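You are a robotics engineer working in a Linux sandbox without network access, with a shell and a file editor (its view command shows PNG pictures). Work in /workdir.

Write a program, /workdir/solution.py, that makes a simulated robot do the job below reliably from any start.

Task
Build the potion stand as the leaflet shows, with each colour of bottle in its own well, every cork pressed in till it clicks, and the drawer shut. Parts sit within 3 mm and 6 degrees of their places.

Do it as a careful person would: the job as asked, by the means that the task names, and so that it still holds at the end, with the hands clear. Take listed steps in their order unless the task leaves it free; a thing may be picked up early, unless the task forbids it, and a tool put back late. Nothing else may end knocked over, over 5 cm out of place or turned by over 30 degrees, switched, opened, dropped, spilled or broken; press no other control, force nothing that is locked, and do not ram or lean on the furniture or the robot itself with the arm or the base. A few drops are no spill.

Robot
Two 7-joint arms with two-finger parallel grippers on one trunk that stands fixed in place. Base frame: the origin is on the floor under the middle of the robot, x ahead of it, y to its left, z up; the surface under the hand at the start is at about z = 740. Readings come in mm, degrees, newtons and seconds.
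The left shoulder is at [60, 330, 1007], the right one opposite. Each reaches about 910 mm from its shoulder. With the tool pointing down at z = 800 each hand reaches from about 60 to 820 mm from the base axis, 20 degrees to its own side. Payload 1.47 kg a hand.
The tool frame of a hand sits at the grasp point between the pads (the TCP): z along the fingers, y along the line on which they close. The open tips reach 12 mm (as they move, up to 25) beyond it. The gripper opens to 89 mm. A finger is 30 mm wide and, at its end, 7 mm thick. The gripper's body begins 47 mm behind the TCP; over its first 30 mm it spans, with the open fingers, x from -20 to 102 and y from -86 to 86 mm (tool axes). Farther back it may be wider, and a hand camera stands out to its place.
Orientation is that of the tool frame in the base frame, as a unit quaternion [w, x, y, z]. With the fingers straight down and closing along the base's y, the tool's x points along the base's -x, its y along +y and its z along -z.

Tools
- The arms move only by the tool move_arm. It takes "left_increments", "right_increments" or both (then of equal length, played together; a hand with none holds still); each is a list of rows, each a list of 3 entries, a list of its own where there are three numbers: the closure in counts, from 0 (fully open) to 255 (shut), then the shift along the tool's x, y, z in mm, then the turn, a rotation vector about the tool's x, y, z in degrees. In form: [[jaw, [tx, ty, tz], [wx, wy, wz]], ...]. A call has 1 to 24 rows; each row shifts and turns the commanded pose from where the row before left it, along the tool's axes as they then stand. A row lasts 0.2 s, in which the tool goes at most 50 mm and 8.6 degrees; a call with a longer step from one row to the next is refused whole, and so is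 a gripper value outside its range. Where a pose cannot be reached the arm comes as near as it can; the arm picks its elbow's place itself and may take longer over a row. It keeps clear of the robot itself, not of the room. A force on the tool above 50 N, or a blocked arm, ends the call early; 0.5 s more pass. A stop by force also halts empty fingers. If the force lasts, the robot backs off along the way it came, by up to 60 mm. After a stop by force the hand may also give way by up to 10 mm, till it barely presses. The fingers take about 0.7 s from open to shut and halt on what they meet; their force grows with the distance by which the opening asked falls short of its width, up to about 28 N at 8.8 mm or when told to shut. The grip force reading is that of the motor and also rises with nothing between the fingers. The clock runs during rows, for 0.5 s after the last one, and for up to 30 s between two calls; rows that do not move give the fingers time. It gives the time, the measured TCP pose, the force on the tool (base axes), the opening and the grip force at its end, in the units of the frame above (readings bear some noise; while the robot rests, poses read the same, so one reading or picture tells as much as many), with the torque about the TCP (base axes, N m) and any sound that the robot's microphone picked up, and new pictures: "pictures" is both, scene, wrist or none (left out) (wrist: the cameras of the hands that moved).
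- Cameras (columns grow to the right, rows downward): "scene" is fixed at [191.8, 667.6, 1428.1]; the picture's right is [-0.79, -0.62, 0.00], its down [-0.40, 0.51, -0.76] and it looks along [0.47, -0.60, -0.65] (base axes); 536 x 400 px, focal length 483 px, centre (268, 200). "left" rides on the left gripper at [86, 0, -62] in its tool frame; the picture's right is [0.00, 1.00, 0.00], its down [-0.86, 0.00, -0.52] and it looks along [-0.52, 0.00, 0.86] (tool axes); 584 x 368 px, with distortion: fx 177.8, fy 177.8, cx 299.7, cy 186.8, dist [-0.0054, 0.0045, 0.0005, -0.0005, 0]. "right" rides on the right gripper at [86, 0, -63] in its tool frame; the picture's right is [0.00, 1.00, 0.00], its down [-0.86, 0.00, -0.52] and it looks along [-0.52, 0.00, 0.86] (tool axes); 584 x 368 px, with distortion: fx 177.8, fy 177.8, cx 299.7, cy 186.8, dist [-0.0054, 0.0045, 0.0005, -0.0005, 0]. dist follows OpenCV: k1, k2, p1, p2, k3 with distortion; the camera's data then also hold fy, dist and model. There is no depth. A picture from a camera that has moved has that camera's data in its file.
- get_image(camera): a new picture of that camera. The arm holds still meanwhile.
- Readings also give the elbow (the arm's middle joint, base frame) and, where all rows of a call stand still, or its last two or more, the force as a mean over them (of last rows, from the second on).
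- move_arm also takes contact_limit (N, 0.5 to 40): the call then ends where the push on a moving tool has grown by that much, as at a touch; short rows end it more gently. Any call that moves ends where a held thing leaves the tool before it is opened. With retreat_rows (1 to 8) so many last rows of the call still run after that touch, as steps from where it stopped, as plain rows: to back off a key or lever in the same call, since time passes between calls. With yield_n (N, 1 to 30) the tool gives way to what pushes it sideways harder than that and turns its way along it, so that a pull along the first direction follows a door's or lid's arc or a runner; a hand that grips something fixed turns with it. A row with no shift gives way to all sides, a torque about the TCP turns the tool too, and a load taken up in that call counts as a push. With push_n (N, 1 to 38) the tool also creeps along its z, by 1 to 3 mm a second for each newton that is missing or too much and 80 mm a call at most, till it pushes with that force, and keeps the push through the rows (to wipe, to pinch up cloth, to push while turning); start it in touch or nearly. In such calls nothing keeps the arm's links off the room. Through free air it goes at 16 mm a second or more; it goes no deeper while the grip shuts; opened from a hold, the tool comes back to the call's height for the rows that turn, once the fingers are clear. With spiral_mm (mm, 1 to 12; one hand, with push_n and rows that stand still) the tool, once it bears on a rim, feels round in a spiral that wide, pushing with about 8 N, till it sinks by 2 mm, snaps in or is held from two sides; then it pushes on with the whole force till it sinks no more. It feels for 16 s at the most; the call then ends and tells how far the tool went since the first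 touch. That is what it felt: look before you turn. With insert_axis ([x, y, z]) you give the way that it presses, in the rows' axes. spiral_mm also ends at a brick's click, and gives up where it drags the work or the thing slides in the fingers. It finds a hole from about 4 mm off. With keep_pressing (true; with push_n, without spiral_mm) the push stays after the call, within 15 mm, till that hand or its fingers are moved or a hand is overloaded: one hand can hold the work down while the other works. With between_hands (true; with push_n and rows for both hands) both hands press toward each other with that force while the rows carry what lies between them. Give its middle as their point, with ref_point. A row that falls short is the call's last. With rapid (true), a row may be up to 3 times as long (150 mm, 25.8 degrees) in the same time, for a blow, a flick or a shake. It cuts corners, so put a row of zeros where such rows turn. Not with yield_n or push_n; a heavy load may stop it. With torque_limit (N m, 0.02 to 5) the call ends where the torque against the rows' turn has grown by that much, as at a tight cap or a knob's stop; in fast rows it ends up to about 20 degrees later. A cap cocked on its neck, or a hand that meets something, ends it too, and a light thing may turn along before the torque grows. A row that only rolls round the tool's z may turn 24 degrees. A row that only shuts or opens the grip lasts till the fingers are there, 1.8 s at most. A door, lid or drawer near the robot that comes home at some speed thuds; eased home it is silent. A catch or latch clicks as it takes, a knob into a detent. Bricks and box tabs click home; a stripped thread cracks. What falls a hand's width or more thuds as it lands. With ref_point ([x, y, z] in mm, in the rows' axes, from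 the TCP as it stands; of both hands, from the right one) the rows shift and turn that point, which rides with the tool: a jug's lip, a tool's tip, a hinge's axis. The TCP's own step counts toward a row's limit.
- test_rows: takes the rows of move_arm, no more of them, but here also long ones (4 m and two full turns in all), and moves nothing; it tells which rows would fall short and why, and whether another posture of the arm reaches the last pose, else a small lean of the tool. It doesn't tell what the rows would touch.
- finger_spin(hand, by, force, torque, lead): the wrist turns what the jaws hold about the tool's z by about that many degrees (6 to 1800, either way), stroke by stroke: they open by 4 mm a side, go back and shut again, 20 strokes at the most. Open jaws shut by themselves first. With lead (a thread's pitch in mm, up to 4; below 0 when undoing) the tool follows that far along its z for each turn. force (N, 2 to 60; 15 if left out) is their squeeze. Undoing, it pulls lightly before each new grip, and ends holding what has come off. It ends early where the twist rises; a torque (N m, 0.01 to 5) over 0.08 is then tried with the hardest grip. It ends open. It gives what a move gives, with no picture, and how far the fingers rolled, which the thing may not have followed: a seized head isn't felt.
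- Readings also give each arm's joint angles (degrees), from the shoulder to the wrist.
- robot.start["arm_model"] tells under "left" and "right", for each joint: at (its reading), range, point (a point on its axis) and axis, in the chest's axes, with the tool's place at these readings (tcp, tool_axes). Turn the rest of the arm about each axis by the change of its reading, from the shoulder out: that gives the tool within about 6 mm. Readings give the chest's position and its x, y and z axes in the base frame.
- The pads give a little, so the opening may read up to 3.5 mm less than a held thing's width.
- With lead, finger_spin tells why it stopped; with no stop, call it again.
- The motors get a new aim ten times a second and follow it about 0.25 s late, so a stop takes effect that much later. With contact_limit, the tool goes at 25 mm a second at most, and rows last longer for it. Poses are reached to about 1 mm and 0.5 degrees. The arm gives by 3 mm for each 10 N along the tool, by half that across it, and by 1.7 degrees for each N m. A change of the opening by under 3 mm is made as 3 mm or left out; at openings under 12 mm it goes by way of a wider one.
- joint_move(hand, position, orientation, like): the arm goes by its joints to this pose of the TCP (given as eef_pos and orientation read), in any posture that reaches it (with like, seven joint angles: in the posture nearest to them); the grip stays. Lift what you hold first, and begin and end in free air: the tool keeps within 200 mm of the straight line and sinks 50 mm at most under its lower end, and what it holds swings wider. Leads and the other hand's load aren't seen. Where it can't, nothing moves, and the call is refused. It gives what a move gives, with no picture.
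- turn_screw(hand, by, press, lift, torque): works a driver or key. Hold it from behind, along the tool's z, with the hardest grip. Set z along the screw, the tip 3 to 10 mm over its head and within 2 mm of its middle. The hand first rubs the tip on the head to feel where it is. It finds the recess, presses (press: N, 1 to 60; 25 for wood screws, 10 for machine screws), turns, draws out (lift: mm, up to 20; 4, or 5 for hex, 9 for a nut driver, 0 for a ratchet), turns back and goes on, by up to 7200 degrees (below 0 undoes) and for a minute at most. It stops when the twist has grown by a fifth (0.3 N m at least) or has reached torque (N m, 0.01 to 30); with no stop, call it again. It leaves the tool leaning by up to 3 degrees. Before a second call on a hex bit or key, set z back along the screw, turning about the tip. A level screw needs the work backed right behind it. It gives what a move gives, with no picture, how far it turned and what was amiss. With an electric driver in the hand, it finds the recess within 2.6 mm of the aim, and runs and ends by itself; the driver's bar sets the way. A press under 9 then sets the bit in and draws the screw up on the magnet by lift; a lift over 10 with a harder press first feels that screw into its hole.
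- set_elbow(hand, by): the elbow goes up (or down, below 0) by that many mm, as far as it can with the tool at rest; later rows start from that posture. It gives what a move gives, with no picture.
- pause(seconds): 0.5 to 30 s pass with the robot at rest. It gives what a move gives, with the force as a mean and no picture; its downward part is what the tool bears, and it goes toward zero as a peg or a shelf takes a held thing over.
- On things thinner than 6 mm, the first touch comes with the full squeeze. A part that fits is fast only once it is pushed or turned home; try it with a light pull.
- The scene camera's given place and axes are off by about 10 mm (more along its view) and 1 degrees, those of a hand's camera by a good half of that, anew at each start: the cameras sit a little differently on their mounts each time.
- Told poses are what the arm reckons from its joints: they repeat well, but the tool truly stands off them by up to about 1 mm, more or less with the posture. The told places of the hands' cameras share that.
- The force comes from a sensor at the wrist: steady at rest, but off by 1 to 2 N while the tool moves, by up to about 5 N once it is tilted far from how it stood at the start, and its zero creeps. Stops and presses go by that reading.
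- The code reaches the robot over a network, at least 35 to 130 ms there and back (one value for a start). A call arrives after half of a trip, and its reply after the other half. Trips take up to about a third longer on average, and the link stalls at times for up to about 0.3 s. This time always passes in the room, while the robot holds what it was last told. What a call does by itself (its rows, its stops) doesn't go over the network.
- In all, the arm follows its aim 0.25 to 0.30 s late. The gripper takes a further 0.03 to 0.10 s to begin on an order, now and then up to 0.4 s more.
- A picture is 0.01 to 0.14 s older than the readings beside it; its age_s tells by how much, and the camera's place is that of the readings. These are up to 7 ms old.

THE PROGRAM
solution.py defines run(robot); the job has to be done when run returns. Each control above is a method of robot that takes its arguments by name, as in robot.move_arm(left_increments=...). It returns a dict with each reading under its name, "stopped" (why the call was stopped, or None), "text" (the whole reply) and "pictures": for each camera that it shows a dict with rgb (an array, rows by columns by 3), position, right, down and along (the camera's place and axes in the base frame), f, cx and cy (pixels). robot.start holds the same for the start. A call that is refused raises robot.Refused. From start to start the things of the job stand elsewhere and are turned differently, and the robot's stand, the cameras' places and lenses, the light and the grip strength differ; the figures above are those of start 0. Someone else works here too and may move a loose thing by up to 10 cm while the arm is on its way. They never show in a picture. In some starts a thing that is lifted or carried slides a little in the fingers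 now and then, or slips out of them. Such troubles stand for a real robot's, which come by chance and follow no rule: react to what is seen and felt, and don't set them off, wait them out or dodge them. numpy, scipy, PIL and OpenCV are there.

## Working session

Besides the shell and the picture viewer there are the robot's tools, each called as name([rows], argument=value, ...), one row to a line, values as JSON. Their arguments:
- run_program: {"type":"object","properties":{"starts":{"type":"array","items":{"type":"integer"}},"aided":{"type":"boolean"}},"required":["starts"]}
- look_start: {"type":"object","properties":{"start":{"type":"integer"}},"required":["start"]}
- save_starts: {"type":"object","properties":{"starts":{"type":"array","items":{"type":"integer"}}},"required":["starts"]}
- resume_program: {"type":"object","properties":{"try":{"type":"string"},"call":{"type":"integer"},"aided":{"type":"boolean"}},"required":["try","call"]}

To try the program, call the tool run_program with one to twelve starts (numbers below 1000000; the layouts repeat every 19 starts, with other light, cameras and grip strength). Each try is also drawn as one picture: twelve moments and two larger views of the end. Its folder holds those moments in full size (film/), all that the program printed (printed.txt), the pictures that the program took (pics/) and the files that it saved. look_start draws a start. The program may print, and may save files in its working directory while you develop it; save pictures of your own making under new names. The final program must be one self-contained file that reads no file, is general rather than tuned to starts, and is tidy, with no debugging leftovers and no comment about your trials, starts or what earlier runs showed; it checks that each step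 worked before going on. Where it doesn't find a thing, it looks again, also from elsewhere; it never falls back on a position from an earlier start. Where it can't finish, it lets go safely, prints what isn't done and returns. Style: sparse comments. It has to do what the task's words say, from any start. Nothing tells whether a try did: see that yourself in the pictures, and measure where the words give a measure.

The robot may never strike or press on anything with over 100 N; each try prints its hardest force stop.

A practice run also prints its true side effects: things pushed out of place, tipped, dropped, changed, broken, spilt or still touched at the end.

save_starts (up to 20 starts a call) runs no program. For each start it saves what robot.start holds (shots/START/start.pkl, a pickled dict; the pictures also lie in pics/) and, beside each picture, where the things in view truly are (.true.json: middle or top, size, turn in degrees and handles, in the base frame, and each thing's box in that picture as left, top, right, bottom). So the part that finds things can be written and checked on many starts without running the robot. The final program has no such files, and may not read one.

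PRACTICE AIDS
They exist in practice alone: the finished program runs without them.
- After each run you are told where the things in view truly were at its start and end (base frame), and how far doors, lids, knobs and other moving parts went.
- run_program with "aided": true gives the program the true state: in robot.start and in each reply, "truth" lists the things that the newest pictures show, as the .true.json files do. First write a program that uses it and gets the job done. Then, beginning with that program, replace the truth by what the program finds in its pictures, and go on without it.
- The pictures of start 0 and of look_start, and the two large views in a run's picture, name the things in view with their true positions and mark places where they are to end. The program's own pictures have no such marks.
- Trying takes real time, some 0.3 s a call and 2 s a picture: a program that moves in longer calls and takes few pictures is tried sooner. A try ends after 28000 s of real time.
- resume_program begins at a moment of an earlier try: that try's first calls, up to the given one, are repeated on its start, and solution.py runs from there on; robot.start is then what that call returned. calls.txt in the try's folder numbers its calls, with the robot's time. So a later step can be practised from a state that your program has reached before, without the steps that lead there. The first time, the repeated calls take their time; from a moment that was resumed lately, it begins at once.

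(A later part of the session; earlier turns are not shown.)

```bash
cd /workdir && cat src/75_plan.py src/40_kit.py; cat d.py; cat tr.sh
```

```text
# ---------------------------------------------------------------- choosing grips

class Grip:
    """A way to hold a part: the fingertips' frame in the part's, the width there, and how little it is liked."""

    def __init__(self, tips, width, cost, seats):
        self.pose, self.width, self.cost, self.seats = tips @ shift(z=-tip_reach(width)), width, cost, seats

    def swept(self, hand, spare):
        """The room that a hand takes in coming and going, in the part's frame."""
        return joined(*[placed(hand.boxes(self.width + spare, self.width), self.pose @ shift(z=-d)) for d in (0, 45)])


def grips(point, heading, pitch, width, cost=0.0, seats=True, swivel=0):
    """A grip, with the camera to either side. Those that can't seat a part serve to set it down elsewhere."""
    tips = shift(*point) @ aim(heading, pitch)
    return [Grip(tips @ spin("z", swivel + a), width, cost, seats) for a in (0, 180)]


def cork_grips(pitch, cost):
    """The finger's corner stays just off the top that the cork lies on, and its end crosses the head's underside."""
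    x = min(0.0, 5.6 - 15 * np.cos(np.radians(pitch))) if pitch > 25 else 0.0
    return grips((x, 0, 1.0 + x * np.tan(np.radians(pitch))), 0, pitch, 14.6, cost)


def askew(heading, pitch, aside, depth):
    """Grips on a lying cork from any side; it is held aside of the pads' middle, at some depth."""
    T = shift(z=4) @ spin("x", heading)
    across = carry(inv(T), corners(CORK.boxes))[:, 1]
    tips = T @ shift(y=(across.min() + across.max()) / 2) @ aim(0, 90 - pitch) @ shift(aside, 0, depth)
    return [Grip(tips @ spin("z", a), np.ptp(across), 3 + pitch / 30, False) for a in (0, 180)]


def side_on(point, depth, heading, width, swivel, cost=0.0):
    """Grips from two opposite faces, the tips going to some depth past a point; for parts that have fallen over."""
    return [g for a in (heading, heading + 180)
            for g in grips(carry(frame(point) @ spin("z", a), (depth, 0, 0)), a, 90, width, cost, False, swivel)]


SHELF_GRIPS = ([g for z, pitch in product((-4.5, 1.5), (0, -15, 15, -30, 30))
                for g in grips((0, 0, z), 90, pitch, 38.2, abs(pitch) / 30 + 0.4 * (z > 0))]
               + [g for y, pitch in ((0, 0), (22, 0), (22, 15)) for g in grips((0, y, 3), 90, pitch, 38.2, 2)]
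               + [g for y in (-45, 45) for g in side_on((0, y, 5.3), 5, 0, 9.4, 90)]
               + [g for y, (z, pitch) in product((25, 45, 62), ((1, 0), (9.5, 180)))
                  for g in grips((0, y, z), 90, pitch, 38.2, abs(y - 45) / 40, seats=False)])
GRIPS = {
    SIDE: [g for x, z, pitch, cost in ((6, 54.5, 25, 0), (10, 52, 40, 0.5), (12, 52, 55, 1), (-20, 19, 50, 3))
           for g in grips((x, 0, z), 0, pitch, 5.7, cost)] + grips((42.5, 0, 128), 0, 0, 5.7, 1, seats=False)
    + side_on((22, 0, 54), 3.3, 90, 55.5, 0) + side_on((-30, 0, 19.15), 3.3, 90, 53.3, 90, 0.5)
    + side_on((42.5, 0, 108), 3.3, 90, 14.6, 0) + side_on((42.5, 0, 135), 3.3, 90, 14.6, 0, 1),
    LOWER_SHELF: SHELF_GRIPS,
    UPPER_SHELF: SHELF_GRIPS,
    SIGN: [g for y, pitch in product((0, -20, 20), range(-60, 61, 12))
           for g in grips((0, y, 16), 90, pitch, 3, abs(pitch) / 50 + abs(y) / 40)]
    + [g for y, pitch in ((-40, 24), (40, -24)) for g in grips((0, y, 14), 90, pitch, 3, 1.5)]
    + [g for k, (y, width) in product((-1, 1), ((8, 40.2), (22, 40), (36, 38.1), (69, 26)))
       for g in side_on((0, k * y, width / 2), 2.1, 0, width, 90)],
    DRAWER: [g for y, z, pitch in product((-25, 25), (7.5, 14), (0, -15, 15)) if z > 10 or not pitch
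             for g in grips((-21, y, z), 90, pitch, 3.8, abs(pitch) / 30 + z / 4)]
    + [g for y in (-36, 36) for g in side_on((0, y, 15.85), 0, 0, 31.7, 90) + grips((0, y, 16), 90, 180, 45.8, seats=False)
       + grips((0, y, 14), 90, 0, 45.8, 0.5, seats=False) + grips((21, y, 14), 90, 0, 3.8, 1, seats=False)],
    BOTTLE: [g for pitch, cost in ((0, 0.2), (20, 0), (45, 0.3), (60, 0.8))
             for g in grips((0, 0, 18 + pitch / 25), 0, pitch, 23.2, cost)] + grips((9, 0, 24), 0, 90, 23.2, 2),
    CORK: [g for pitch, cost in ((0, 0), (20, 0), (35, 0.4), (45, 0), (60, 0.3)) for g in cork_grips(pitch, cost)]
    + grips((5.6, 0, 16.5), 0, 90, 14.6, 2.0)
    + [g for z in (10, 4.5) for g in grips((-8, 0, z), 0, 180, 14.6, 1.0, seats=False)]
    + grips((5.6, 0, 6), 0, 90, 14.6, seats=False)
    + [g for y in (-9, 9) for g in grips((5.6, y, 2.15), 0, 90, 20.7, 1.0, seats=False, swivel=90)],
}
GRIPS = {shape: [g for g in found if box_gap(placed(WRIST, g.pose), shape.boxes) > 3] for shape, found in GRIPS.items()}
ASKEW = [g for heading, hold in product(range(0, 360, 20), ((0, 8, 5.6), (25, 10.9, 4.1), (45, 11.2, 3.9)))
         for g in askew(heading, *hold)]
TOUCHES = [Grip(aim(heading, pitch) @ shift(x=-edge) @ spin("z", a), 0, pitch / 15, False)
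           for heading, pitch in product(range(0, 360, 20), (0, 25, 45, 60))
           for a, edge in (((0, 15), (180, 15), (90, 7), (270, 7)) if pitch else [(0, 0)])]
PUSHES = {
    DRAWER: [g for a in (20, 35, 50) for g in
             grips(carry(shift(-36.7, 0, 16.2) @ aim(0, a), (15, 0, 0)), 0, a, 0, abs(a - 35) / 30)],
    CORK: [g for a in (0, 12, 24, 36) for g in
           grips(carry(shift(z=12.5) @ aim(0, a), (-14.5 * (a > 0), 0, 0)), 0, a, 0, a / 20)],
}


def alike(shape, pose):
    """The poses in which a part is the same as in this one, as far as a grip can use them."""
    if shape in ROUND and abs(pose[2, 2]) < 0.7:
        axis = unit(pose[:3, 2] * (1, 1, abs(pose[2, 2]) > 0.1))
        y = unit(np.cross(UP, axis))
        return [frame(pose[:3, 3], np.c_[np.cross(y, axis), y, axis])]
    step = 20 if shape in ROUND else 180 if shape in SHELVES else 360
    return [pose @ spin("z", a) for a in range(0, 360, step)]


class Stance:
    """A hand on a part at some place: the loaded hand comes or goes along way, the open one along its fingers."""

    def __init__(self, hand, grip, at, way, obstacles, spares, rises=(0,)):
        self.hand, self.grip, self.at, self.way, self.obstacles = hand, grip, at, way, obstacles
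        self.cost = np.inf
        reach = np.linalg.norm(carry(at @ grip.pose, (0, 0, -279)) - hand.chain.points[0])
        for rise, spare in product(rises, spares) if 200 < reach < 735 else ():
            self.pose, self.opening = moved(at @ grip.pose, rise * UP), grip.width + spare
            self.room = box_gap(placed(hand.boxes(self.opening, grip.width), self.pose), obstacles, 8)
            if self.room > 0.9:
                self.off = self.pose @ shift(z=-45)
                self.cost = grip.cost / 2 + abs(reach - 480) / 250 + 0.5 / self.room + 4 / spare + rise / 3
                self.cost += 1.5 * sum(max(gap(self.pose, T)) < 25 for T in hand.failures)
                break

    @cached_property
    def q(self):
        """Joint angles on the part, off it with open fingers, and along the way with the load; or None."""
        hand, margin = self.hand, min(self.room, 2) - 0.5
        for q in hand.chain.postures(self.pose)[:3]:
            ends = [World.straight(hand, q, self.pose, end, hand.boxes(opening), self.obstacles, margin)
                    for end, opening in ((self.off, self.opening), (moved(self.pose, self.way), self.grip.width))]
            if hand.chain.strain(q) < 3.5 and not any(end is None for end in ends):
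                return q, *ends
        return None


def stances(hand, grip, shape, pose, *rest):
    """A grip's stances on a part, the best first; a shelf is rather not turned end for end."""
    found = [Stance(hand, grip, at, *rest) for at in alike(shape, pose)]
    if shape in SHELVES:
        found[1].cost += 3
    return sorted([s for s in found if s.cost < np.inf], key=lambda s: s.cost)


def best_stance(options, enough=2):
    """The easiest of the first few stances that the arm can really take, with its cost."""
    able = islice((s for s in options if s.q is not None), enough)
    return min([(s.cost + s.hand.chain.strain(s.q).max() / 2, s) for s in able], key=lambda c: c[0], default=(np.inf, None))


class Transfer:
    """The best hand and grip to take a part from one pose to another; pick is None if there is none."""

    def __init__(self, holds, shape, start, goal, way, before, after):
        options = []
        for hand, grip in holds:
            picks = stances(hand, grip, shape, start, 26 * UP, before, (16, 9, 5), (0, 1, 2.2))
            puts = stances(hand, grip, shape, goal, way, after, (9, 4)) if picks else []
            if puts:
                options.append((picks[0].cost + puts[0].cost, picks, puts))
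        self.pick, self.put, self.cost = None, None, np.inf
        for least, picks, puts in sorted(options, key=lambda o: o[0]):
            if least < self.cost - 0.6:
                cost, pick = best_stance(picks[:8])
                more, put = best_stance(puts[:8] if pick else [])
                if cost + more < self.cost:
                    self.cost, self.pick, self.put = cost + more, pick, put


def meeting(giver, hold, taker, grip, ground, obstacles):
    """The easiest stances of two hands on the same part in free air between the arms, or None."""
    turns, middle = Rotation.random(400, 0).as_matrix(), (hold.pose + grip.pose)[:3, 3] / 2
    places = [giver.chain.points[0] * (1, 0, 0) + (x, 0, ground + z) for x in (290, 380) for z in (200, 290)]
    poses = np.array([frame(p - R @ middle, R) for p in places for R in turns])
    awkward = poses[:, 2, 3] / 3
    for hand, g in (giver, hold), (taker, grip):
        wrist, shoulder = (poses @ g.pose @ shift(z=-279))[:, :3, 3], hand.chain.points[0]
        awkward = awkward + np.abs(np.linalg.norm(wrist - shoulder, axis=1) - 430)
        awkward += 2 * np.maximum(0, 120 - wrist[:, 1] * np.sign(shoulder[1])) + 2 * np.maximum(0, ground + 260 - wrist[:, 2])

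    def pairs():
        for at in poses[np.argsort(awkward)[:80]]:
            give, take = (Stance(hand, g, at, np.zeros(3), obstacles, [spare]) for hand, g, spare in ((giver, hold, 9), (taker, grip, 12)))
            if (give.cost + take.cost < np.inf and give.q is not None and take.q is not None
                    and World.clearance(taker, np.array(take.q), taker.boxes(take.opening), giver.solid(give.q[0])) > 4
                    and World.clearance(giver, give.q[0], placed(giver.load.shape.boxes, giver.grip), obstacles) > 20):
                yield give, take

    return min(islice(pairs(), 4), key=lambda pair: sum(s.cost + s.hand.chain.strain(s.q).max() for s in pair), default=None)


# ---------------------------------------------------------------- the kit and the gripper, in mm
# Each part's frame is upright as in the finished stand: x to the back, y to the left.

XZ = frame(R=[[1, 0, 0], [0, 0, -1], [0, 1, 0]])
YZ = frame(R=[[0, 0, 1], [1, 0, 0], [0, 1, 0]])
HOLE = (0, 1, 1)
MAT_THICKNESS = 6.0
MAT_SPAN = (-200, 320), (-360, 360)
BASE_THICKNESS = 13.6


def span(middle, half):
    return middle - half, middle + half


def make_board():
    """The mat with the leaflet and the holders; the origin is on the mat, under the base's place."""
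    leaflet = shift(122.2, 0, 5.3) @ spin("y", 30)
    s = Shape(box((0, 4), span(0, 210), (-3, 296), leaflet), box((122, 300), span(0, 210), (0, 4)))
    s.rim(rectangle((-198.6, 318.5), span(0, 358.7)), 0)
    s.rim(rectangle(span(0, 210), (0, 294))[::-1], 0, -1, T=leaflet @ YZ)
    for y in (-135, 135):
        s.prism(rectangle(span(30, 56.2), span(y, 9.2)), (0, 19.5))
        s.boxes = joined(s.boxes, box(span(30, 56.2), span(y, 9.2), (0, 19.5)))
    for x, y in ((-145, 80), (-145, 140), (-152, 245), (-145, 300), (-90, 290)):
        s.rim(rectangle(span(x, 11), span(y, 11)), 6, 1, HOLE)
        s.rim(rectangle(span(x, 5), span(y, 5))[::-1], 6, 1, HOLE)
        walls = [box((5, 11), span(0, 11), (0, 6), shift(x, y) @ spin("z", a)) for a in range(0, 360, 90)]
        s.boxes = joined(s.boxes, *walls)
    for k in (-1, 1):
        rails = [box(span(x, 25), span(45 * k - 260, 5), (0, 13)) for x in (-145, -70)]
        s.boxes = joined(s.boxes, *rails, box(span(80, 8), span(36 * k - 255, 7), (0, 10)))
    return s


def make_base():
    s = Shape(box(span(0, 60), span(0, 85), (-BASE_THICKNESS, 0)), box((-3.5, 1), span(0, 50), (0, 8)))
    s.prism(rectangle(span(0, 60), span(0, 85)), (-13.3, 0), (0, -1, 0))
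    for y, x in product((-62, 62), (span(-30, 7.35), span(32, 13.3))):
        s.rim(rectangle(x, span(y, 3.3))[::-1], 0, 1, HOLE)
    return s


def make_side():
    blocks = [((-50, 50), (0, 34)), ((-37, -23), (-7.5, 5)), ((19, 45), (-7.5, 5)), ((-35, -21), (0, 46)),
              ((-6, 50), (0, 74)), ((7, 21), (0, 86)), ((35, 50), (0, 148)), ((35, 41), (0, 160)),
              ((44, 50), (0, 160))]
    s = Shape(*[box(x, (-3, 3), z) for x, z in blocks])
    s.prism([(-49.8, 0), (-36.9, 0), (-36.9, -7.5), (-23.1, -7.5), (-23.1, 0), (19, 0), (19, -7.5), (45, -7.5),
             (45, 0), (49.8, 0), (49.8, 159.9), (44.4, 159.9), (44.4, 147.8), (40.6, 147.8), (40.6, 159.9),
             (35.2, 159.9), (35.2, 73.8), (20.8, 73.8), (20.8, 85.8), (7.2, 85.8), (7.2, 73.8), (-5.7, 73.8),
             (-5.7, 33.7), (-21.2, 33.7), (-21.2, 45.8), (-34.8, 45.8), (-34.8, 33.7), (-49.8, 33.7)],
            (-2.85, 2.85), T=XZ)
    return s


def make_shelf(wells):
    s = Shape(box(span(0, 19), span(0, 75), (0, 10)))
    s.prism(rectangle(span(0, 19.1), span(0, 75)), (0.6, 10), (0, 0, 1))
    for y in (-62, 62):
        s.rim(rectangle(span(0, 7.2), span(y, 3.15))[::-1], 10, 1, HOLE)
    for y in wells:
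        s.rim(circle(0, y, 12.42)[::-1], 10, 1, HOLE)
    return s


def make_sign():
    blocks = [((-75, 75), (10, 26)), ((-58, 58), (0, 26)), ((-75, -66), (0, 26)), ((66, 75), (0, 26)),
              ((-34, 34), (0, 34.5)), ((-14, 14), (0, 39.5))]
    s = Shape(*[box((-1.5, 1.5), y, z) for y, z in blocks])
    notches = [p for y in (-62, 62) for p in ((y - 3.4, 0), (y - 3.4, 9.9), (y + 3.4, 9.9), (y + 3.4, 0))]
    arch = [(y, np.sqrt(108 ** 2 - y * y) - 67.8) for y in np.linspace(53.6, -53.6, 13)]
    s.prism([(-74.9, 0), *notches, (74.9, 0), (74.9, 26), *arch, (-74.9, 26)], (-1.5, 1.5), T=YZ)
    return s


def make_drawer():
    x, y, z, knob = span(0, 23), span(0, 58.3), (0, 32), shift(-23, 0, 16.2) @ spin("y", -90)
    walls = [b for k in (-1, 1) for b in (box(span(21 * k, 2), y, z), box(x, span(56.3 * k, 2), z))]
    s = Shape(box(x, y, (0, 3)), *walls, drum(5.7, (5.6, 13.7), knob))
    s.prism(rectangle(span(0, 22.9), span(0, 58.15)), (0, 31.7))
    s.rim(rectangle(span(0, 22.9), span(0, 58.15)), 4.2, 0)
    s.rim(rectangle(span(0, 19.05), span(0, 54.3))[::-1], 31.7, 1, (0, 0, 1))
    s.lathe([(0, 5.6), (6.15, 5.6), (6.15, 13.7), (0, 13.7)], T=knob, n=16)
    return s


def make_bottle():
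    s = Shape(drum(11.2, (0, 28)), drum(9.3, (0, 32)), drum(7.1, (0, 45.5)))
    s.lathe([(0, 0.6), (11.6, 0.6), (11.6, 26.9), (10.85, 30.1), (7.6, 34.7), (7.6, 45.5), (4.75, 45.5),
             (4.75, 45.4)], [(11.6, 16.2), (11.6, 21.7)])
    return s


def make_cork():
    s = Shape(drum(7.0, (0, 12.6)), drum(4.4, (-8.2, 1)))
    s.lathe([(0, -8.2), (3.5, -8.2), (4.6, -6.7), (4.6, 0), (7.3, 0), (7.3, 12.5), (0, 12.5)])
    return s


BOARD, BASE, SIDE, SIGN = make_board(), make_base(), make_side(), make_sign()
DRAWER, BOTTLE, CORK = make_drawer(), make_bottle(), make_cork()
LOWER_SHELF, UPPER_SHELF = make_shelf((-36, 0, 36)), make_shelf((-20, 20))
ROUND, SHELVES = (BOTTLE, CORK), (LOWER_SHELF, UPPER_SHELF)


def tip_reach(opening):
    return np.sqrt(55 ** 2 - (opening / 2 - 9) ** 2) - 30.04


def finger_edges(opening):
    s = Shape()
    for k in (-1, 1):
        T = shift(0, k * opening / 2, tip_reach(opening)) @ np.diag([1.0, k, 1, 1])
        dark = (1, -1, 0)
        s.edge((15.15, 2.5, -2.03), (15.15, 5, -2.03), (1, 0, 0), (0, 0, 1), dark, T, 0.6)
        if opening > 30:
            s.edge((-15.3, 0.23, -38), (-15.3, 0.23, -5), (0, -1, 0), (-1, 0, 0), dark, T)
            s.edge((-10, 0.18, -1.07), (10, 0.18, -1.07), (0, -1, 0), (0, 0, 1), dark, T)
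        else:
            s.edge((7.94, 9, -11.9), (7.94, 11.5, -11.9), (1, 0, 0), (0, 0, 1), dark, T, 0.6)
        if opening < 60:
            s.edge((17.75, 6.02, -12), (17.75, 6.02, -4), (1, 0, 0), (0, 1, 0), dark, T, 2)
            s.edge((10.66, 12.5, -36), (10.66, 12.5, -18), (1, 0, 0), (0, 1, 0), dark, T, 2)
    return s


def finger_boxes(opening, narrowest=None):
    """The fingers and their links, swept from one opening to a narrower one."""
    narrowest = opening if narrowest is None else narrowest
    a, b = narrowest / 2, opening / 2
    near, far = sorted((tip_reach(opening), tip_reach(narrowest)))
    return joined(*[box(span(0, x), (k * inner, k * outer), (near - back, far - front)) for k in (-1, 1)
                    for x, inner, outer, back, front in ((15.3, a, b + 7, 45, 0), (11, a, b + 13, 45, 12),
                                                         (19, a, b + 27, 65, 38), (19, a, min(b + 52, 86), 100, 56))])


PALM = joined(box(span(0, 29), span(0, 52), (-95, -42)), box(span(0, 38), span(0, 46), (-185, -95)))
WRIST = joined(PALM, box(span(0, 40), span(0, 40), (-290, -185)), box((-58, -30), span(0, 16), (-117, -78)),
               box((70, 111), span(0, 17), (-97, -55)), box((35, 85), span(0, 12), (-122, -85)))
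"""All dev helpers in one namespace: exec(open('d.py').read())"""
exec(open('/workdir/dev.py').read())
exec(compile(open('/workdir/harness.py').read(),'harness.py','exec'))
import io,contextlib,os
def stock(path,fresh=False):
    path='/workdir/runs/'+path; c=path+'/stock.pkl'; b=Builder(Tape(None,path))
    if fresh or not os.path.exists(c):
        b.calibrate(); V=b.take_stock()
        pickle.dump(([(t.pose,t.lost) for t in b.things],[(h.mount.x,h.white) for h in b.hands]),open(c,'wb'))
    P,H=pickle.load(open(c,'rb'))[-2:]
    for t,p in zip(b.things,P): t.pose,t.lost=p
    for h,p in zip(b.hands,H): h.mount.x,h.white=getattr(p[0],'x',p[0]),p[1]
    return b
def replay(path,upto=None,quiet=True):
    """Replays a run up to a call; returns the Builder and the views taken."""
    seen=[]; keep=[]
    o1,o2=World.look,Builder.__init__
    def look(s,h): v=o1(s,h); seen.append(v); v.n=s.robot.n; return v
    def init(s,r): keep.append(s); o2(s,r)
    World.look,Builder.__init__=look,init
    try:
        with contextlib.redirect_stdout(io.StringIO() if quiet else sys.stdout): _run(Tape(None,'/workdir/runs/'+path,upto))
    except (EndOfLog,Trouble) as e: print(e)
    World.look,Builder.__init__=o1,o2
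    return keep[0],seen
_logs={}
def getlog(path):
    if path not in _logs: _logs[path]=_load('/workdir/runs/'+path)
    return _logs[path]
def states(path):
    out=[]
    with open(f'/workdir/runs/{path}/states.pkl','rb') as f:
        while True:
            try: out.append(pickle.load(f))
            except Exception: return out
def at(path,n,when='post',kind=None):
    """Builder, thing and views at the last measure/look up to call n."""
    S=[s for s in states(path) if s['n']<=n and kind in (None,s['kind'])][-1]; L=getlog(path); n=S['n']
    class R: start=_unpack(L[0]); Refused=_Refused
    b=Builder(R); by={t.name:t for t in b.things}
    for t,(nm,p,l,pl) in zip(b.things,S[when]): t.pose,t.lost,t.placed,t.done=p,l,pl,pl
    for h,(p,q,o,m,ld,w),wh in zip(b.hands,S['hands'],S['white']):
        h.pose,h.aimed,h.q,h.opening,h.mount.x,h.width,h.white=p,p,q,o,m,w,wh
        if ld: h.load,h.grip=by[ld],inv(p)@by[ld].pose
    V=[]
    for k,w in zip((n-1,n),S['wob']) if S['kind']=='measure' else [(n,np.zeros(6))]:
        h=getattr(b,L[k][1]['camera'])
        v=View(_unpack(L[k][2])['pictures'][h.side],h.mount,joined(h.own_blockers(h.pose),grown(b.other(h).solid(),1))); v.white=h.white
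        if when=='post': v.wobble.x=w
        V.append(v)
    return b,by.get(S['thing']),V
#!/bin/sh
# tr.sh RUN [from-call] [to-call] : compact trace
awk -v a=${2:-0} -v b=${3:-99999} '{n=substr($1,2)+0} n>=a && n<=b' /workdir/runs/$1/trace.txt | sed -E 's/ +/ /g; s/\[ /[/g; s/ \]/]/g; s/-0\. /0 /g; s/-0\.\]/0]/g; s/([0-9])\. /\1 /g; s/([0-9])\.\]/\1]/g' | cut -c1-170
```

```bash
cd /workdir && ./tr.sh 027_start21 530 585; echo; ./tr.sh 027_start29 500 545; echo; ./tr.sh 027_start19 740 802
```

```text
[541 776s] found cork of the red bottle [390.4 18.6 753.2] [-0.7 -0.7 0] 0.78
[541 776s] TROUBLE no grip for the blue bottle
[555 798s] found blue bottle [270.3 21 754] [-1 0 -0.1] 0.78
[555 798s] TROUBLE no grip for the blue bottle
[567 818s] found blue bottle [270.2 22 753.4] [-1 0 -0.1] 0.76
[567 818s] TROUBLE no grip for the blue bottle
[579 837s] found blue bottle [270.1 21 754.5] [-1 0 -0.1] 0.77
[579 837s] TROUBLE no grip for the blue bottle

[514 746s] found cork of the blue bottle [487.3 206.9 751] [0 1 0] 0.79
[514 746s] TROUBLE no grip for the blue bottle
[525 764s] found blue bottle [339.7 255.7 749.8] [-1 -0.1 0] 0.76
[525 764s] TROUBLE no grip for the blue bottle
[531 772s] found blue bottle [339.7 255.5 750.1] [-1 -0.1 0] 0.75
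[531 772s] TROUBLE no grip for the blue bottle
[537 781s] found blue bottle [339.8 255.8 749.7] [-1 -0.1 0] 0.75
[537 781s] TROUBLE no grip for the blue bottle
[543 791s] found blue bottle [339.7 255.8 749.4] [-1 -0.1 0] 0.75
[543 791s] pick cork of the yellow bottle l tilt30 az117 cam0.5 room1.1 +16

[740 1092s] peck [-0.1 0.5 -0.8 0.1 -0.1 0.2] [-0.2 3.5 4.2] False stops so far: 1
[742 1092s] part [69 63 64 59 41 0 59]
[742 1092s] measure 0.69 1691 0.69 44 [0.3 -0.2 0.3 0 0 0.1] [-0.5 0.1 -0.4 0.2 -0.3 0.4]
[742 1092s] short [-1]
[744 1095s] shove l tilt0 az-112 cam0.0 room8.0 +2
[753 1112s] touch [0.4 -0.2 3.5] [-0.3 0.6 1.3] ['stops so far: 1']
[754 1113s] press [0.5 -0.4 -0.3] [-0.3 0.7 5.2] 0
[755 1114s] press [1.2 -0.5 -0.4] [-1.8 0.8 8.9] 0
[756 1114s] press [1.4 -1 -0.4] [-2.4 1.7 13] 0
[757 1116s] press [1.7 -1.2 -0.5] [-3.9 1.6 17.7] 0
[758 1116s] press [1.7 -1 -2.1] [-2.8 2.2 19] 1
[759 1117s] press [1.8 -1 -2.2] [-3 2.3 22.7] 1
[763 1123s] pick cork of the blue bottle l tilt0 az110 cam0.0 room1.2 +16
[773 1139s] confirm 0.75 44 [1.8 -0.2 0.1 -0.1 0 0.9]
[776 1144s] closed 14.3 14.6 [0.1 -0.1 0.5 -0.1 0 0] [-0.1 1.1 1.2] stops so far: 1
[777 1146s] insert l tilt90 az3 cam-1.0 room3.4 +9
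[783 1160s] watch 2.69 [2.2 47.5 0 83.6 60.2 70.3 -127]
[789 1167s] part [61 62 55 37 37 39 41]
[789 1167s] measure 0.68 1839 0.62 57 [0.5 -0.8 0.6 0 0 0.4] [0.5 -0.3 0.3 0 2 -0.3]
[793 1171s] part [55 53 58 65 68 64 53]
[793 1171s] measure 0.65 1557 0.54 46 [0.4 -0.7 0.7 0 0 0.2] [0.7 0.2 0 0 1.8 0.1]
[793 1171s] TROUBLE the cork of the blue bottle has shifted too far in the fingers
[793 1171s] TROUBLE no place to set the cork of the blue bottle down
[793 1171s] TROUBLE no place to set the cork of the blue bottle down
[793 1171s] TROUBLE no place to set the cork of the blue bottle down
[793 1171s] TROUBLE no place to set the cork of the blue bottle down
[793 1171s] TROUBLE no place to set the cork of the blue bottle down
[793 1171s] TROUBLE no place to set the cork of the blue bottle down
[793 1171s] TROUBLE no place to set the cork of the blue bottle down
[793 1171s] TROUBLE no place to set the cork of the blue bottle down
[793 1171s] TROUBLE no place to set the cork of the blue bottle down
[793 1171s] TROUBLE no place to set the cork of the blue bottle down
[793 1171s] TROUBLE no place to set the cork of the blue bottle down
[793 1171s] TROUBLE no place to set the cork of the blue bottle down
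[793 1171s] TROUBLE no place to set the cork of the blue bottle down
[793 1171s] TROUBLE no place to set the cork of the blue bottle down
```

View /workdir/runs/027_start29/film.png

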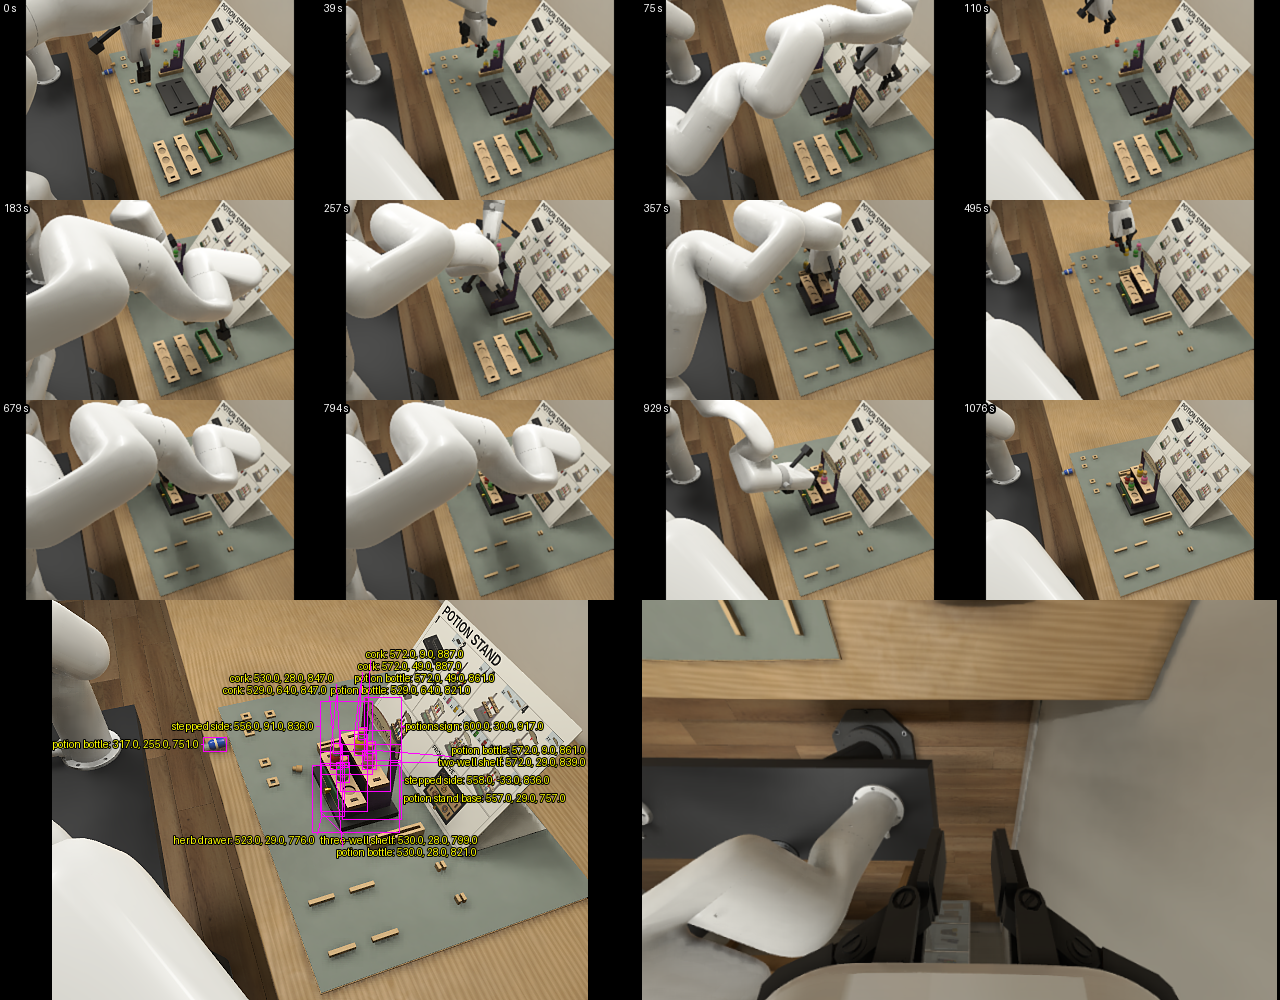

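```bash
cd /workdir && cat src/10_kin.py src/72_hunt.py; cat drops.py | head -60
```

```text
from contextlib import suppress
from functools import cache, cached_property
from itertools import islice, product

import cv2
import numpy as np
from scipy.spatial.transform import Rotation


# ---------------------------------------------------------------- frames

def turn(axis, degrees):
    v = np.eye(3)["xyz".index(axis)] if isinstance(axis, str) else np.asarray(axis, float)
    return Rotation.from_rotvec(v * np.radians(degrees)).as_matrix()


def frame(p=(0, 0, 0), R=None):
    T = np.eye(4)
    T[:3, 3] = p
    if R is not None:
        T[:3, :3] = R
    return T


def shift(x=0.0, y=0.0, z=0.0):
    return frame((x, y, z))


def spin(axis, degrees):
    return frame(R=turn(axis, degrees))


def inv(T):
    return frame(-T[:3, :3].T @ T[:3, 3], T[:3, :3].T)


def carry(T, P):
    return np.asarray(P, float) @ T[:3, :3].T + T[:3, 3]


def twist(x):
    return frame(x[:3], Rotation.from_rotvec(np.radians(x[3:6])).as_matrix())


def untwist(T):
    return np.r_[T[:3, 3], np.degrees(Rotation.from_matrix(T[:3, :3]).as_rotvec())]


def gap(A, B):
    d = untwist(inv(A) @ B)
    return np.linalg.norm(d[:3]), np.linalg.norm(d[3:])


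def blend(A, B, t):
    return A @ twist(untwist(inv(A) @ B) * t)


def unit(v):
    v = np.asarray(v, float)
    return v / np.maximum(np.linalg.norm(v, axis=-1, keepdims=True), 1e-9)


def yaw_of(T):
    return np.degrees(np.arctan2(T[1, 0], T[0, 0]))


def aim(heading=0.0, pitch=0.0, roll=0.0):
    """Tool pointing down, its camera looking along heading, the fingers swung forward by pitch."""
    return spin("z", heading) @ spin("y", -pitch) @ spin("x", roll) @ np.diag([-1.0, 1, -1, 1])


# ---------------------------------------------------------------- arm kinematics

class Chain:
    def __init__(self, start, side):
        m = start["arm_model"][side]
        chest = frame(start["chest position"], np.array(start["chest axes"]).T)
        self.zero = np.array(m["at"])
        self.low, self.high = np.array(m["range"]).T
        self.points = carry(chest, m["point"])
        self.axes = unit(np.array(m["axis"]) @ chest[:3, :3].T)
        self.tool = chest @ frame(m["tcp"], Rotation.from_matrix(np.array(m["tool_axes"]).T).as_matrix())
        self.cross = [np.cross(np.eye(3), a) for a in self.axes]

    def forward(self, q):
        """Tool poses, joint points and joint axes for rows of joint angles."""
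        angle = np.radians(np.atleast_2d(q) - self.zero)[..., None, None]
        R, p = np.eye(3)[None], np.zeros((len(angle), 3))
        points, axes = np.empty((2, len(angle), 7, 3))
        for j, K in enumerate(self.cross):
            points[:, j], axes[:, j] = R @ self.points[j] + p, R @ self.axes[j]
            R = R @ (np.eye(3) + np.sin(angle[:, j]) * K + (1 - np.cos(angle[:, j])) * (K @ K))
            p = points[:, j] - R @ self.points[j]
        T = np.tile(np.eye(4), (len(angle), 1, 1))
        T[:, :3, :3], T[:, :3, 3] = R @ self.tool[:3, :3], R @ self.tool[:3, 3] + p
        return T, points, axes

    def solve(self, goal, q, rounds=40, upright=0.0, margin=6.0):
        """Damped least squares from the seeds q; upright draws the elbow to the top."""
        q = np.array(np.atleast_2d(q), float)
        goal = np.broadcast_to(goal, (len(q), 4, 4))
        low, high = self.low + margin, self.high - margin
        for k in range(rounds + 1):
            T, points, axes = self.forward(q)
            spun = Rotation.from_matrix(goal[:, :3, :3] @ T[:, :3, :3].transpose(0, 2, 1)).as_rotvec()
            e = np.c_[(goal[:, :3, 3] - T[:, :3, 3]) / 300, spun]
            miss = np.linalg.norm(e, axis=1)
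            if k == rounds or (not upright and miss.max() < 1e-3):
                return q, miss < 4e-3
            J = np.concatenate([np.cross(axes, T[:, None, :3, 3] - points) / 300, axes], 2)
            e *= np.minimum(1, 0.5 / np.maximum(miss, 1e-9))[:, None]
            want = np.zeros_like(q)
            if k < rounds - 6:
                want[:, 2] = -upright * np.radians(q[:, 2])
            for _ in range(2):
                rest = e - np.einsum("nji,nj->ni", J, want)
                normal = J.transpose(0, 2, 1) @ J + (1e-4 + 0.02 * np.minimum(miss, 0.5))[:, None, None] * np.eye(6)
                step = want + (J @ np.linalg.solve(normal, rest[..., None]))[..., 0]
                stuck = ((q <= low) & (step < 0)) | ((q >= high) & (step > 0))
                if not stuck.any():
                    break
                J, want = J * ~stuck[..., None], want * ~stuck
            q = np.clip(q + np.degrees(step), low, high)

    def postures(self, goal):
        """Joint angles that reach goal, the most natural first."""
        d = goal[:3, 3] - 200 * goal[:3, 2] - self.points[0]
        bearing = np.degrees(np.arctan2(d[1], d[0])) * self.axes[0, 2]
        seeds = [[bearing, 5, 0, 100, j5, j6, j7] for j7 in (-150, -50, 50, 150)
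                 for j5, j6 in ((0, 80), (70, 70), (-70, 70), (0, -40))]
        q, ok = self.solve(goal, seeds, upright=0.5)
        q = q[ok]
        q = q[np.argsort(self.strain(q))]
        keep = [i for i in range(len(q)) if i == 0 or np.abs(q[:i] - q[i]).max(1).min() > 15]
        return q[keep]

    def strain(self, q):
        q = np.atleast_2d(q)
        near_limit = np.maximum(0, 20 - np.minimum(q - self.low, self.high - q)).sum(1)
        straight = np.maximum(0, 35 - q[:, 3]) + np.maximum(0, 20 - np.abs(q[:, 5]))
        return np.abs(q[:, 2]) / 30 + np.abs(q[:, 4]) / 120 + (near_limit + straight) / 15


class Hunt:
    """Finds a thing that may lie anyhow, or on other things: random poses climb on its colour and its edges."""

    def __init__(self, world, views, thing):
        self.world, self.views, self.thing, self.rng = world, views, thing, np.random.default_rng(len(views))
        self.others = world.solids([thing])
        boxes = thing.shape.boxes
        inside = boxes[self.rng.choice(len(boxes), 400, p=boxes[:, 4].prod(1) / boxes[:, 4].prod(1).sum())]
        inside = inside[:, 3] + np.einsum("ni,nij->nj", self.rng.uniform(-1, 1, (400, 3)) * inside[:, 4], inside[:, :3])
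        self.middle = inside.mean(0)
        self.body, self.hull = inside[:24] - self.middle, corners(boxes) - self.middle
        pick = self.rng.permutation(len(thing.shape.samples))[:400 if thing.shape in ROUND else 130]
        self.samples = thing.shape.samples[pick] - np.outer((1, 0, 0, 0), self.middle)
        self.creases = thing.shape.styles[pick, 0] == 0
        self.clues = [self.clue(view) for view in views]

    def clue(self, view):
        """In cells of 4 pixels: how deep the view goes, and how much more like the thing it is than expected."""
        v, u = np.mgrid[1.5:view.size[1]:4, 1.5:view.size[0]:4]
        eye, rays = view.pose[:3, 3], view.rays(np.c_[u.ravel(), v.ravel()])
        depth, mat = (first_hit(eye, rays, boxes).reshape(u.shape) for boxes in
                      (joined(view.blockers, self.others), box(*MAT_SPAN, (-1, 0), self.world.board.pose)))
        like = cv2.resize(np.float32(likeness(view.image, view.white, self.thing.tint)), u.shape[::-1],
                          interpolation=cv2.INTER_AREA)
        return view, depth, like - (mat >= depth) * np.quantile(like[mat >= depth], 0.7)

    def tinted(self, P):
        total = 0.0
        for view, depth, like in self.clues:
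            C = carry(inv(view.pose), P)
            cell, shown = self.cells(view, view.pixels(C), C, depth)
            total = total + np.where(shown, like[cell[0] // 4, cell[1] // 4], 0.15)
        return total / len(self.clues)

    @staticmethod
    def cells(view, uv, C, depth):
        u, v = np.moveaxis(np.clip(uv + 0.5, 0, view.size - 1).astype(int), -1, 0)
        inside = (u > 0) & (v > 0) & (u < view.size[0] - 1) & (v < view.size[1] - 1)
        return (v, u), inside & (C[..., 2] > 20) & (C[..., 2] < depth[v // 4, u // 4] + 3)

    def score(self, R, p, count):
        """For the middle at p; count is how many edge samples are used."""
        if len(p) > 1500:
            return np.concatenate([self.score(R[i:i + 1500], p[i:i + 1500], count) for i in range(0, len(p), 1500)])
        S, match, seen = self.samples[:count], 0.0, 0.15 * count * len(self.views)
        for view, depth, _ in self.clues if count else ():
            T = inv(view.pose)
            axes, origin = (T[:3, :3] @ R).transpose(0, 2, 1), carry(T, p)[:, None]
            C = S[:, 0] @ axes + origin
            uv = view.pixels(C)
            along = view.pixels(C + S[:, 1] @ axes) - uv
            eye = -(axes * origin).sum(2)
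            first, second = (eye @ S[:, k].T > (S[:, k] * S[:, 0]).sum(1) for k in (2, 3))
            cell, shown = self.cells(view, uv, C, depth)
            shown &= (first ^ second) | (first & self.creases[:count])
            direction = (np.rint(np.arctan2(along[..., 1], along[..., 0]) * 8 / np.pi).astype(int) + 4) % 8
            match, seen = match + (view.nearness[direction, cell[0], cell[1]] * shown).sum(1, dtype=float), seen + shown.sum(1)
        low = (R[:, 2] @ self.hull.T).min(1) + p[:, 2] - self.world.board.pose[2, 3]
        colour = self.tinted(self.body @ R.transpose(0, 2, 1) + p[:, None]).mean(1)
        return match / (seen + 1e-9) + 0.4 * colour + np.minimum(low + 8, 0) / 50 - np.maximum(low - 20, 0) / 800

    def guesses(self, centre, half, n):
        """Turned as it was last or as it can rest, give or take a tilt, or anyhow; placed where its colour shows."""
        rng, ground = self.rng, self.world.board.pose[2, 3]
        P = np.concatenate([patch(span(centre[0], half), span(centre[1], half), 5, ground + z) for z in range(0, 110, 6)])
        weight = np.maximum(self.tinted(P), 0.05) ** 4 * np.exp((ground - P[:, 2]) / 40)
        p = P[rng.choice(len(P), n, p=weight / weight.sum())] + rng.normal(size=(n, 3)) * 4
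        rests = rng.choice(RESTS[self.thing.shape] + [np.eye(4)], n)[:, :3, :3]
        R = Rotation.from_rotvec(rng.uniform(0, 2 * np.pi, (n, 1)) * UP).as_matrix() @ rests
        if self.thing.pose is not None:
            R[::5] = self.thing.pose[:3, :3]
        return Rotation.from_rotvec(rng.normal(size=(n, 3)) * rng.choice((0.08, 0.2, 0.7), (n, 1))).as_matrix() @ R, p

    def climb(self, R, p, reach, count):
        """Each pose takes the best of some random steps, turning about some point of the thing."""
        k, size = 24, np.linalg.norm(self.hull, axis=1).max()
        steps = self.rng.normal(size=(len(p), k, 2, 3)) * reach * (self.rng.random((len(p), k, 2, 3)) < 0.5)
        steps[:, 0] = 0
        S = R[:, None] @ Rotation.from_rotvec(steps[:, :, 0].reshape(-1, 3) * 1.5 / size).as_matrix().reshape(-1, k, 3, 3)
        pivots = self.samples[self.rng.integers(0, len(self.samples), (len(p), k)), 0, :, None]
        q = p[:, None] + ((R[:, None] - S) @ pivots + R[:, None] @ steps[:, :, 1, :, None])[..., 0]
        score = self.score(S.reshape(-1, 3, 3), q.reshape(-1, 3), count).reshape(-1, k)
        best = np.arange(len(p)), score.argmax(1)
        return S[best], q[best], score[best]

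    def merit(self, fit):
        """How much speaks for a fit; only the colour of the drawer's knob tells its front from its back."""
        boxes, evidence = placed(fit.shape.boxes, fit.pose), (fit.support - 0.45) * fit.seen
        if fit.shape is DRAWER:
            knob = boxes[-1:, 3]
            for view in self.views:
                if view.shows(knob, joined(self.others, boxes[:-4]))[0]:
                    u, v = np.rint(view.project(knob[0])).astype(int)
                    evidence += 60 * (likeness(view.image[v - 1:v + 2, u - 1:u + 2], view.white, BRASS).mean() - 0.25)
        return evidence if box_gap(boxes, self.world.obstacles([self.thing, self.world.board])) > -3.5 else -np.inf

    def fitted(self, pose):
        fit = Fit(self.thing.shape, pose, [3, 3, 3, 4, 4, 4], frame(carry(pose, self.middle)))
        Problem(self.views, [fit], grown(self.others, 1), steady=True).solve()
        return fit

    def run(self, centre, half):
        R, p = self.guesses(centre, half, 60000)
        for count, keep, crowd in (0, 20000, 1000), (len(self.samples) // 3, 600, 25):
            order = np.argsort(-self.score(R, p, count))
            cells = p[order] // 30 @ (1e4, 1e2, 1)
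            best = order[np.sort(np.concatenate([np.nonzero(cells == c)[0][:crowd] for c in np.unique(cells)]))[:keep]]
            R, p = R[best], p[best]
        for keep, reach, share in (240, 6, 3), (100, 4.5, 2), (50, 4, 1), (24, 3, 1), (8, 1.5, 1):
            for _ in range(1200 // len(p) + 1 if len(p) > 100 else 8):
                R, p, score = self.climb(R, p, reach, len(self.samples) // share)
            order = np.argsort(-score)
            R, p = R[order], p[order]
            close = (np.linalg.norm(p - p[:, None], axis=2) < 5) & (np.einsum("aij,bij->ab", R, R) > 2.97)
            best = np.nonzero(~np.tril(close, -1).any(1))[0][:keep]
            R, p = R[best], p[best]
        best = max([self.fitted(frame(b, a) @ frame(-self.middle)) for a, b in zip(R, p)], key=self.merit)
        centre = frame((0, 0, self.middle[2] + (self.hull[:, 2].min() + self.hull[:, 2].max()) / 2))
        flips = [best.pose @ centre @ spin(axis, 180) @ inv(centre) for axis in "xyz"]
        best = max([best, *map(self.fitted, flips + [best.pose])], key=self.merit)
        log("hunt", best.pose[:3, 3], best.pose[:3, 2], best.support, best.seen, self.merit(best))
        return best if best.support > 0.57 and self.merit(best) > 0.4 * np.ptp(self.hull, axis=0).max() else None
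exec(open('/workdir/d.py').read())
import re,glob
NAMES={'left side':'stepped side','right side':'stepped side','sign':'potions sign','drawer':'herb drawer'}
def cases(pat='024_*'):
    for p in sorted(glob.glob(f'/workdir/runs/{pat}/trace.txt')):
        run=p.split('/')[-2]
        for l in open(p):
            m=re.search(r'DROP (.*?) (\d+) (\d+) \[(.*)\]',l)
            if m: yield run,m[1],int(m[2]),int(m[3]),np.array(m[4].split(),float)
def truth(run,name,n0,n1,c):
    L=getlog(run); T=[t for n in range(n0,n1+1) if isinstance(L[n][2],dict) for t in L[n][2].get('truth',[]) if t['name']==NAMES.get(name,name)]
    return min(T[::-1],key=lambda t:np.linalg.norm(np.array(t['centre'])[:2]-c[:2])) if T else None
def load(run,name,n0,n1):
    ns=[s['n'] for s in states(run) if s['kind']=='look' and n0<s['n']<=n1]; V=[]
    for n in ns:
        b,_,v=at(run,n,'post','look'); V+=v
    return b,[t for t in b.things if t.name==name][0],V
```

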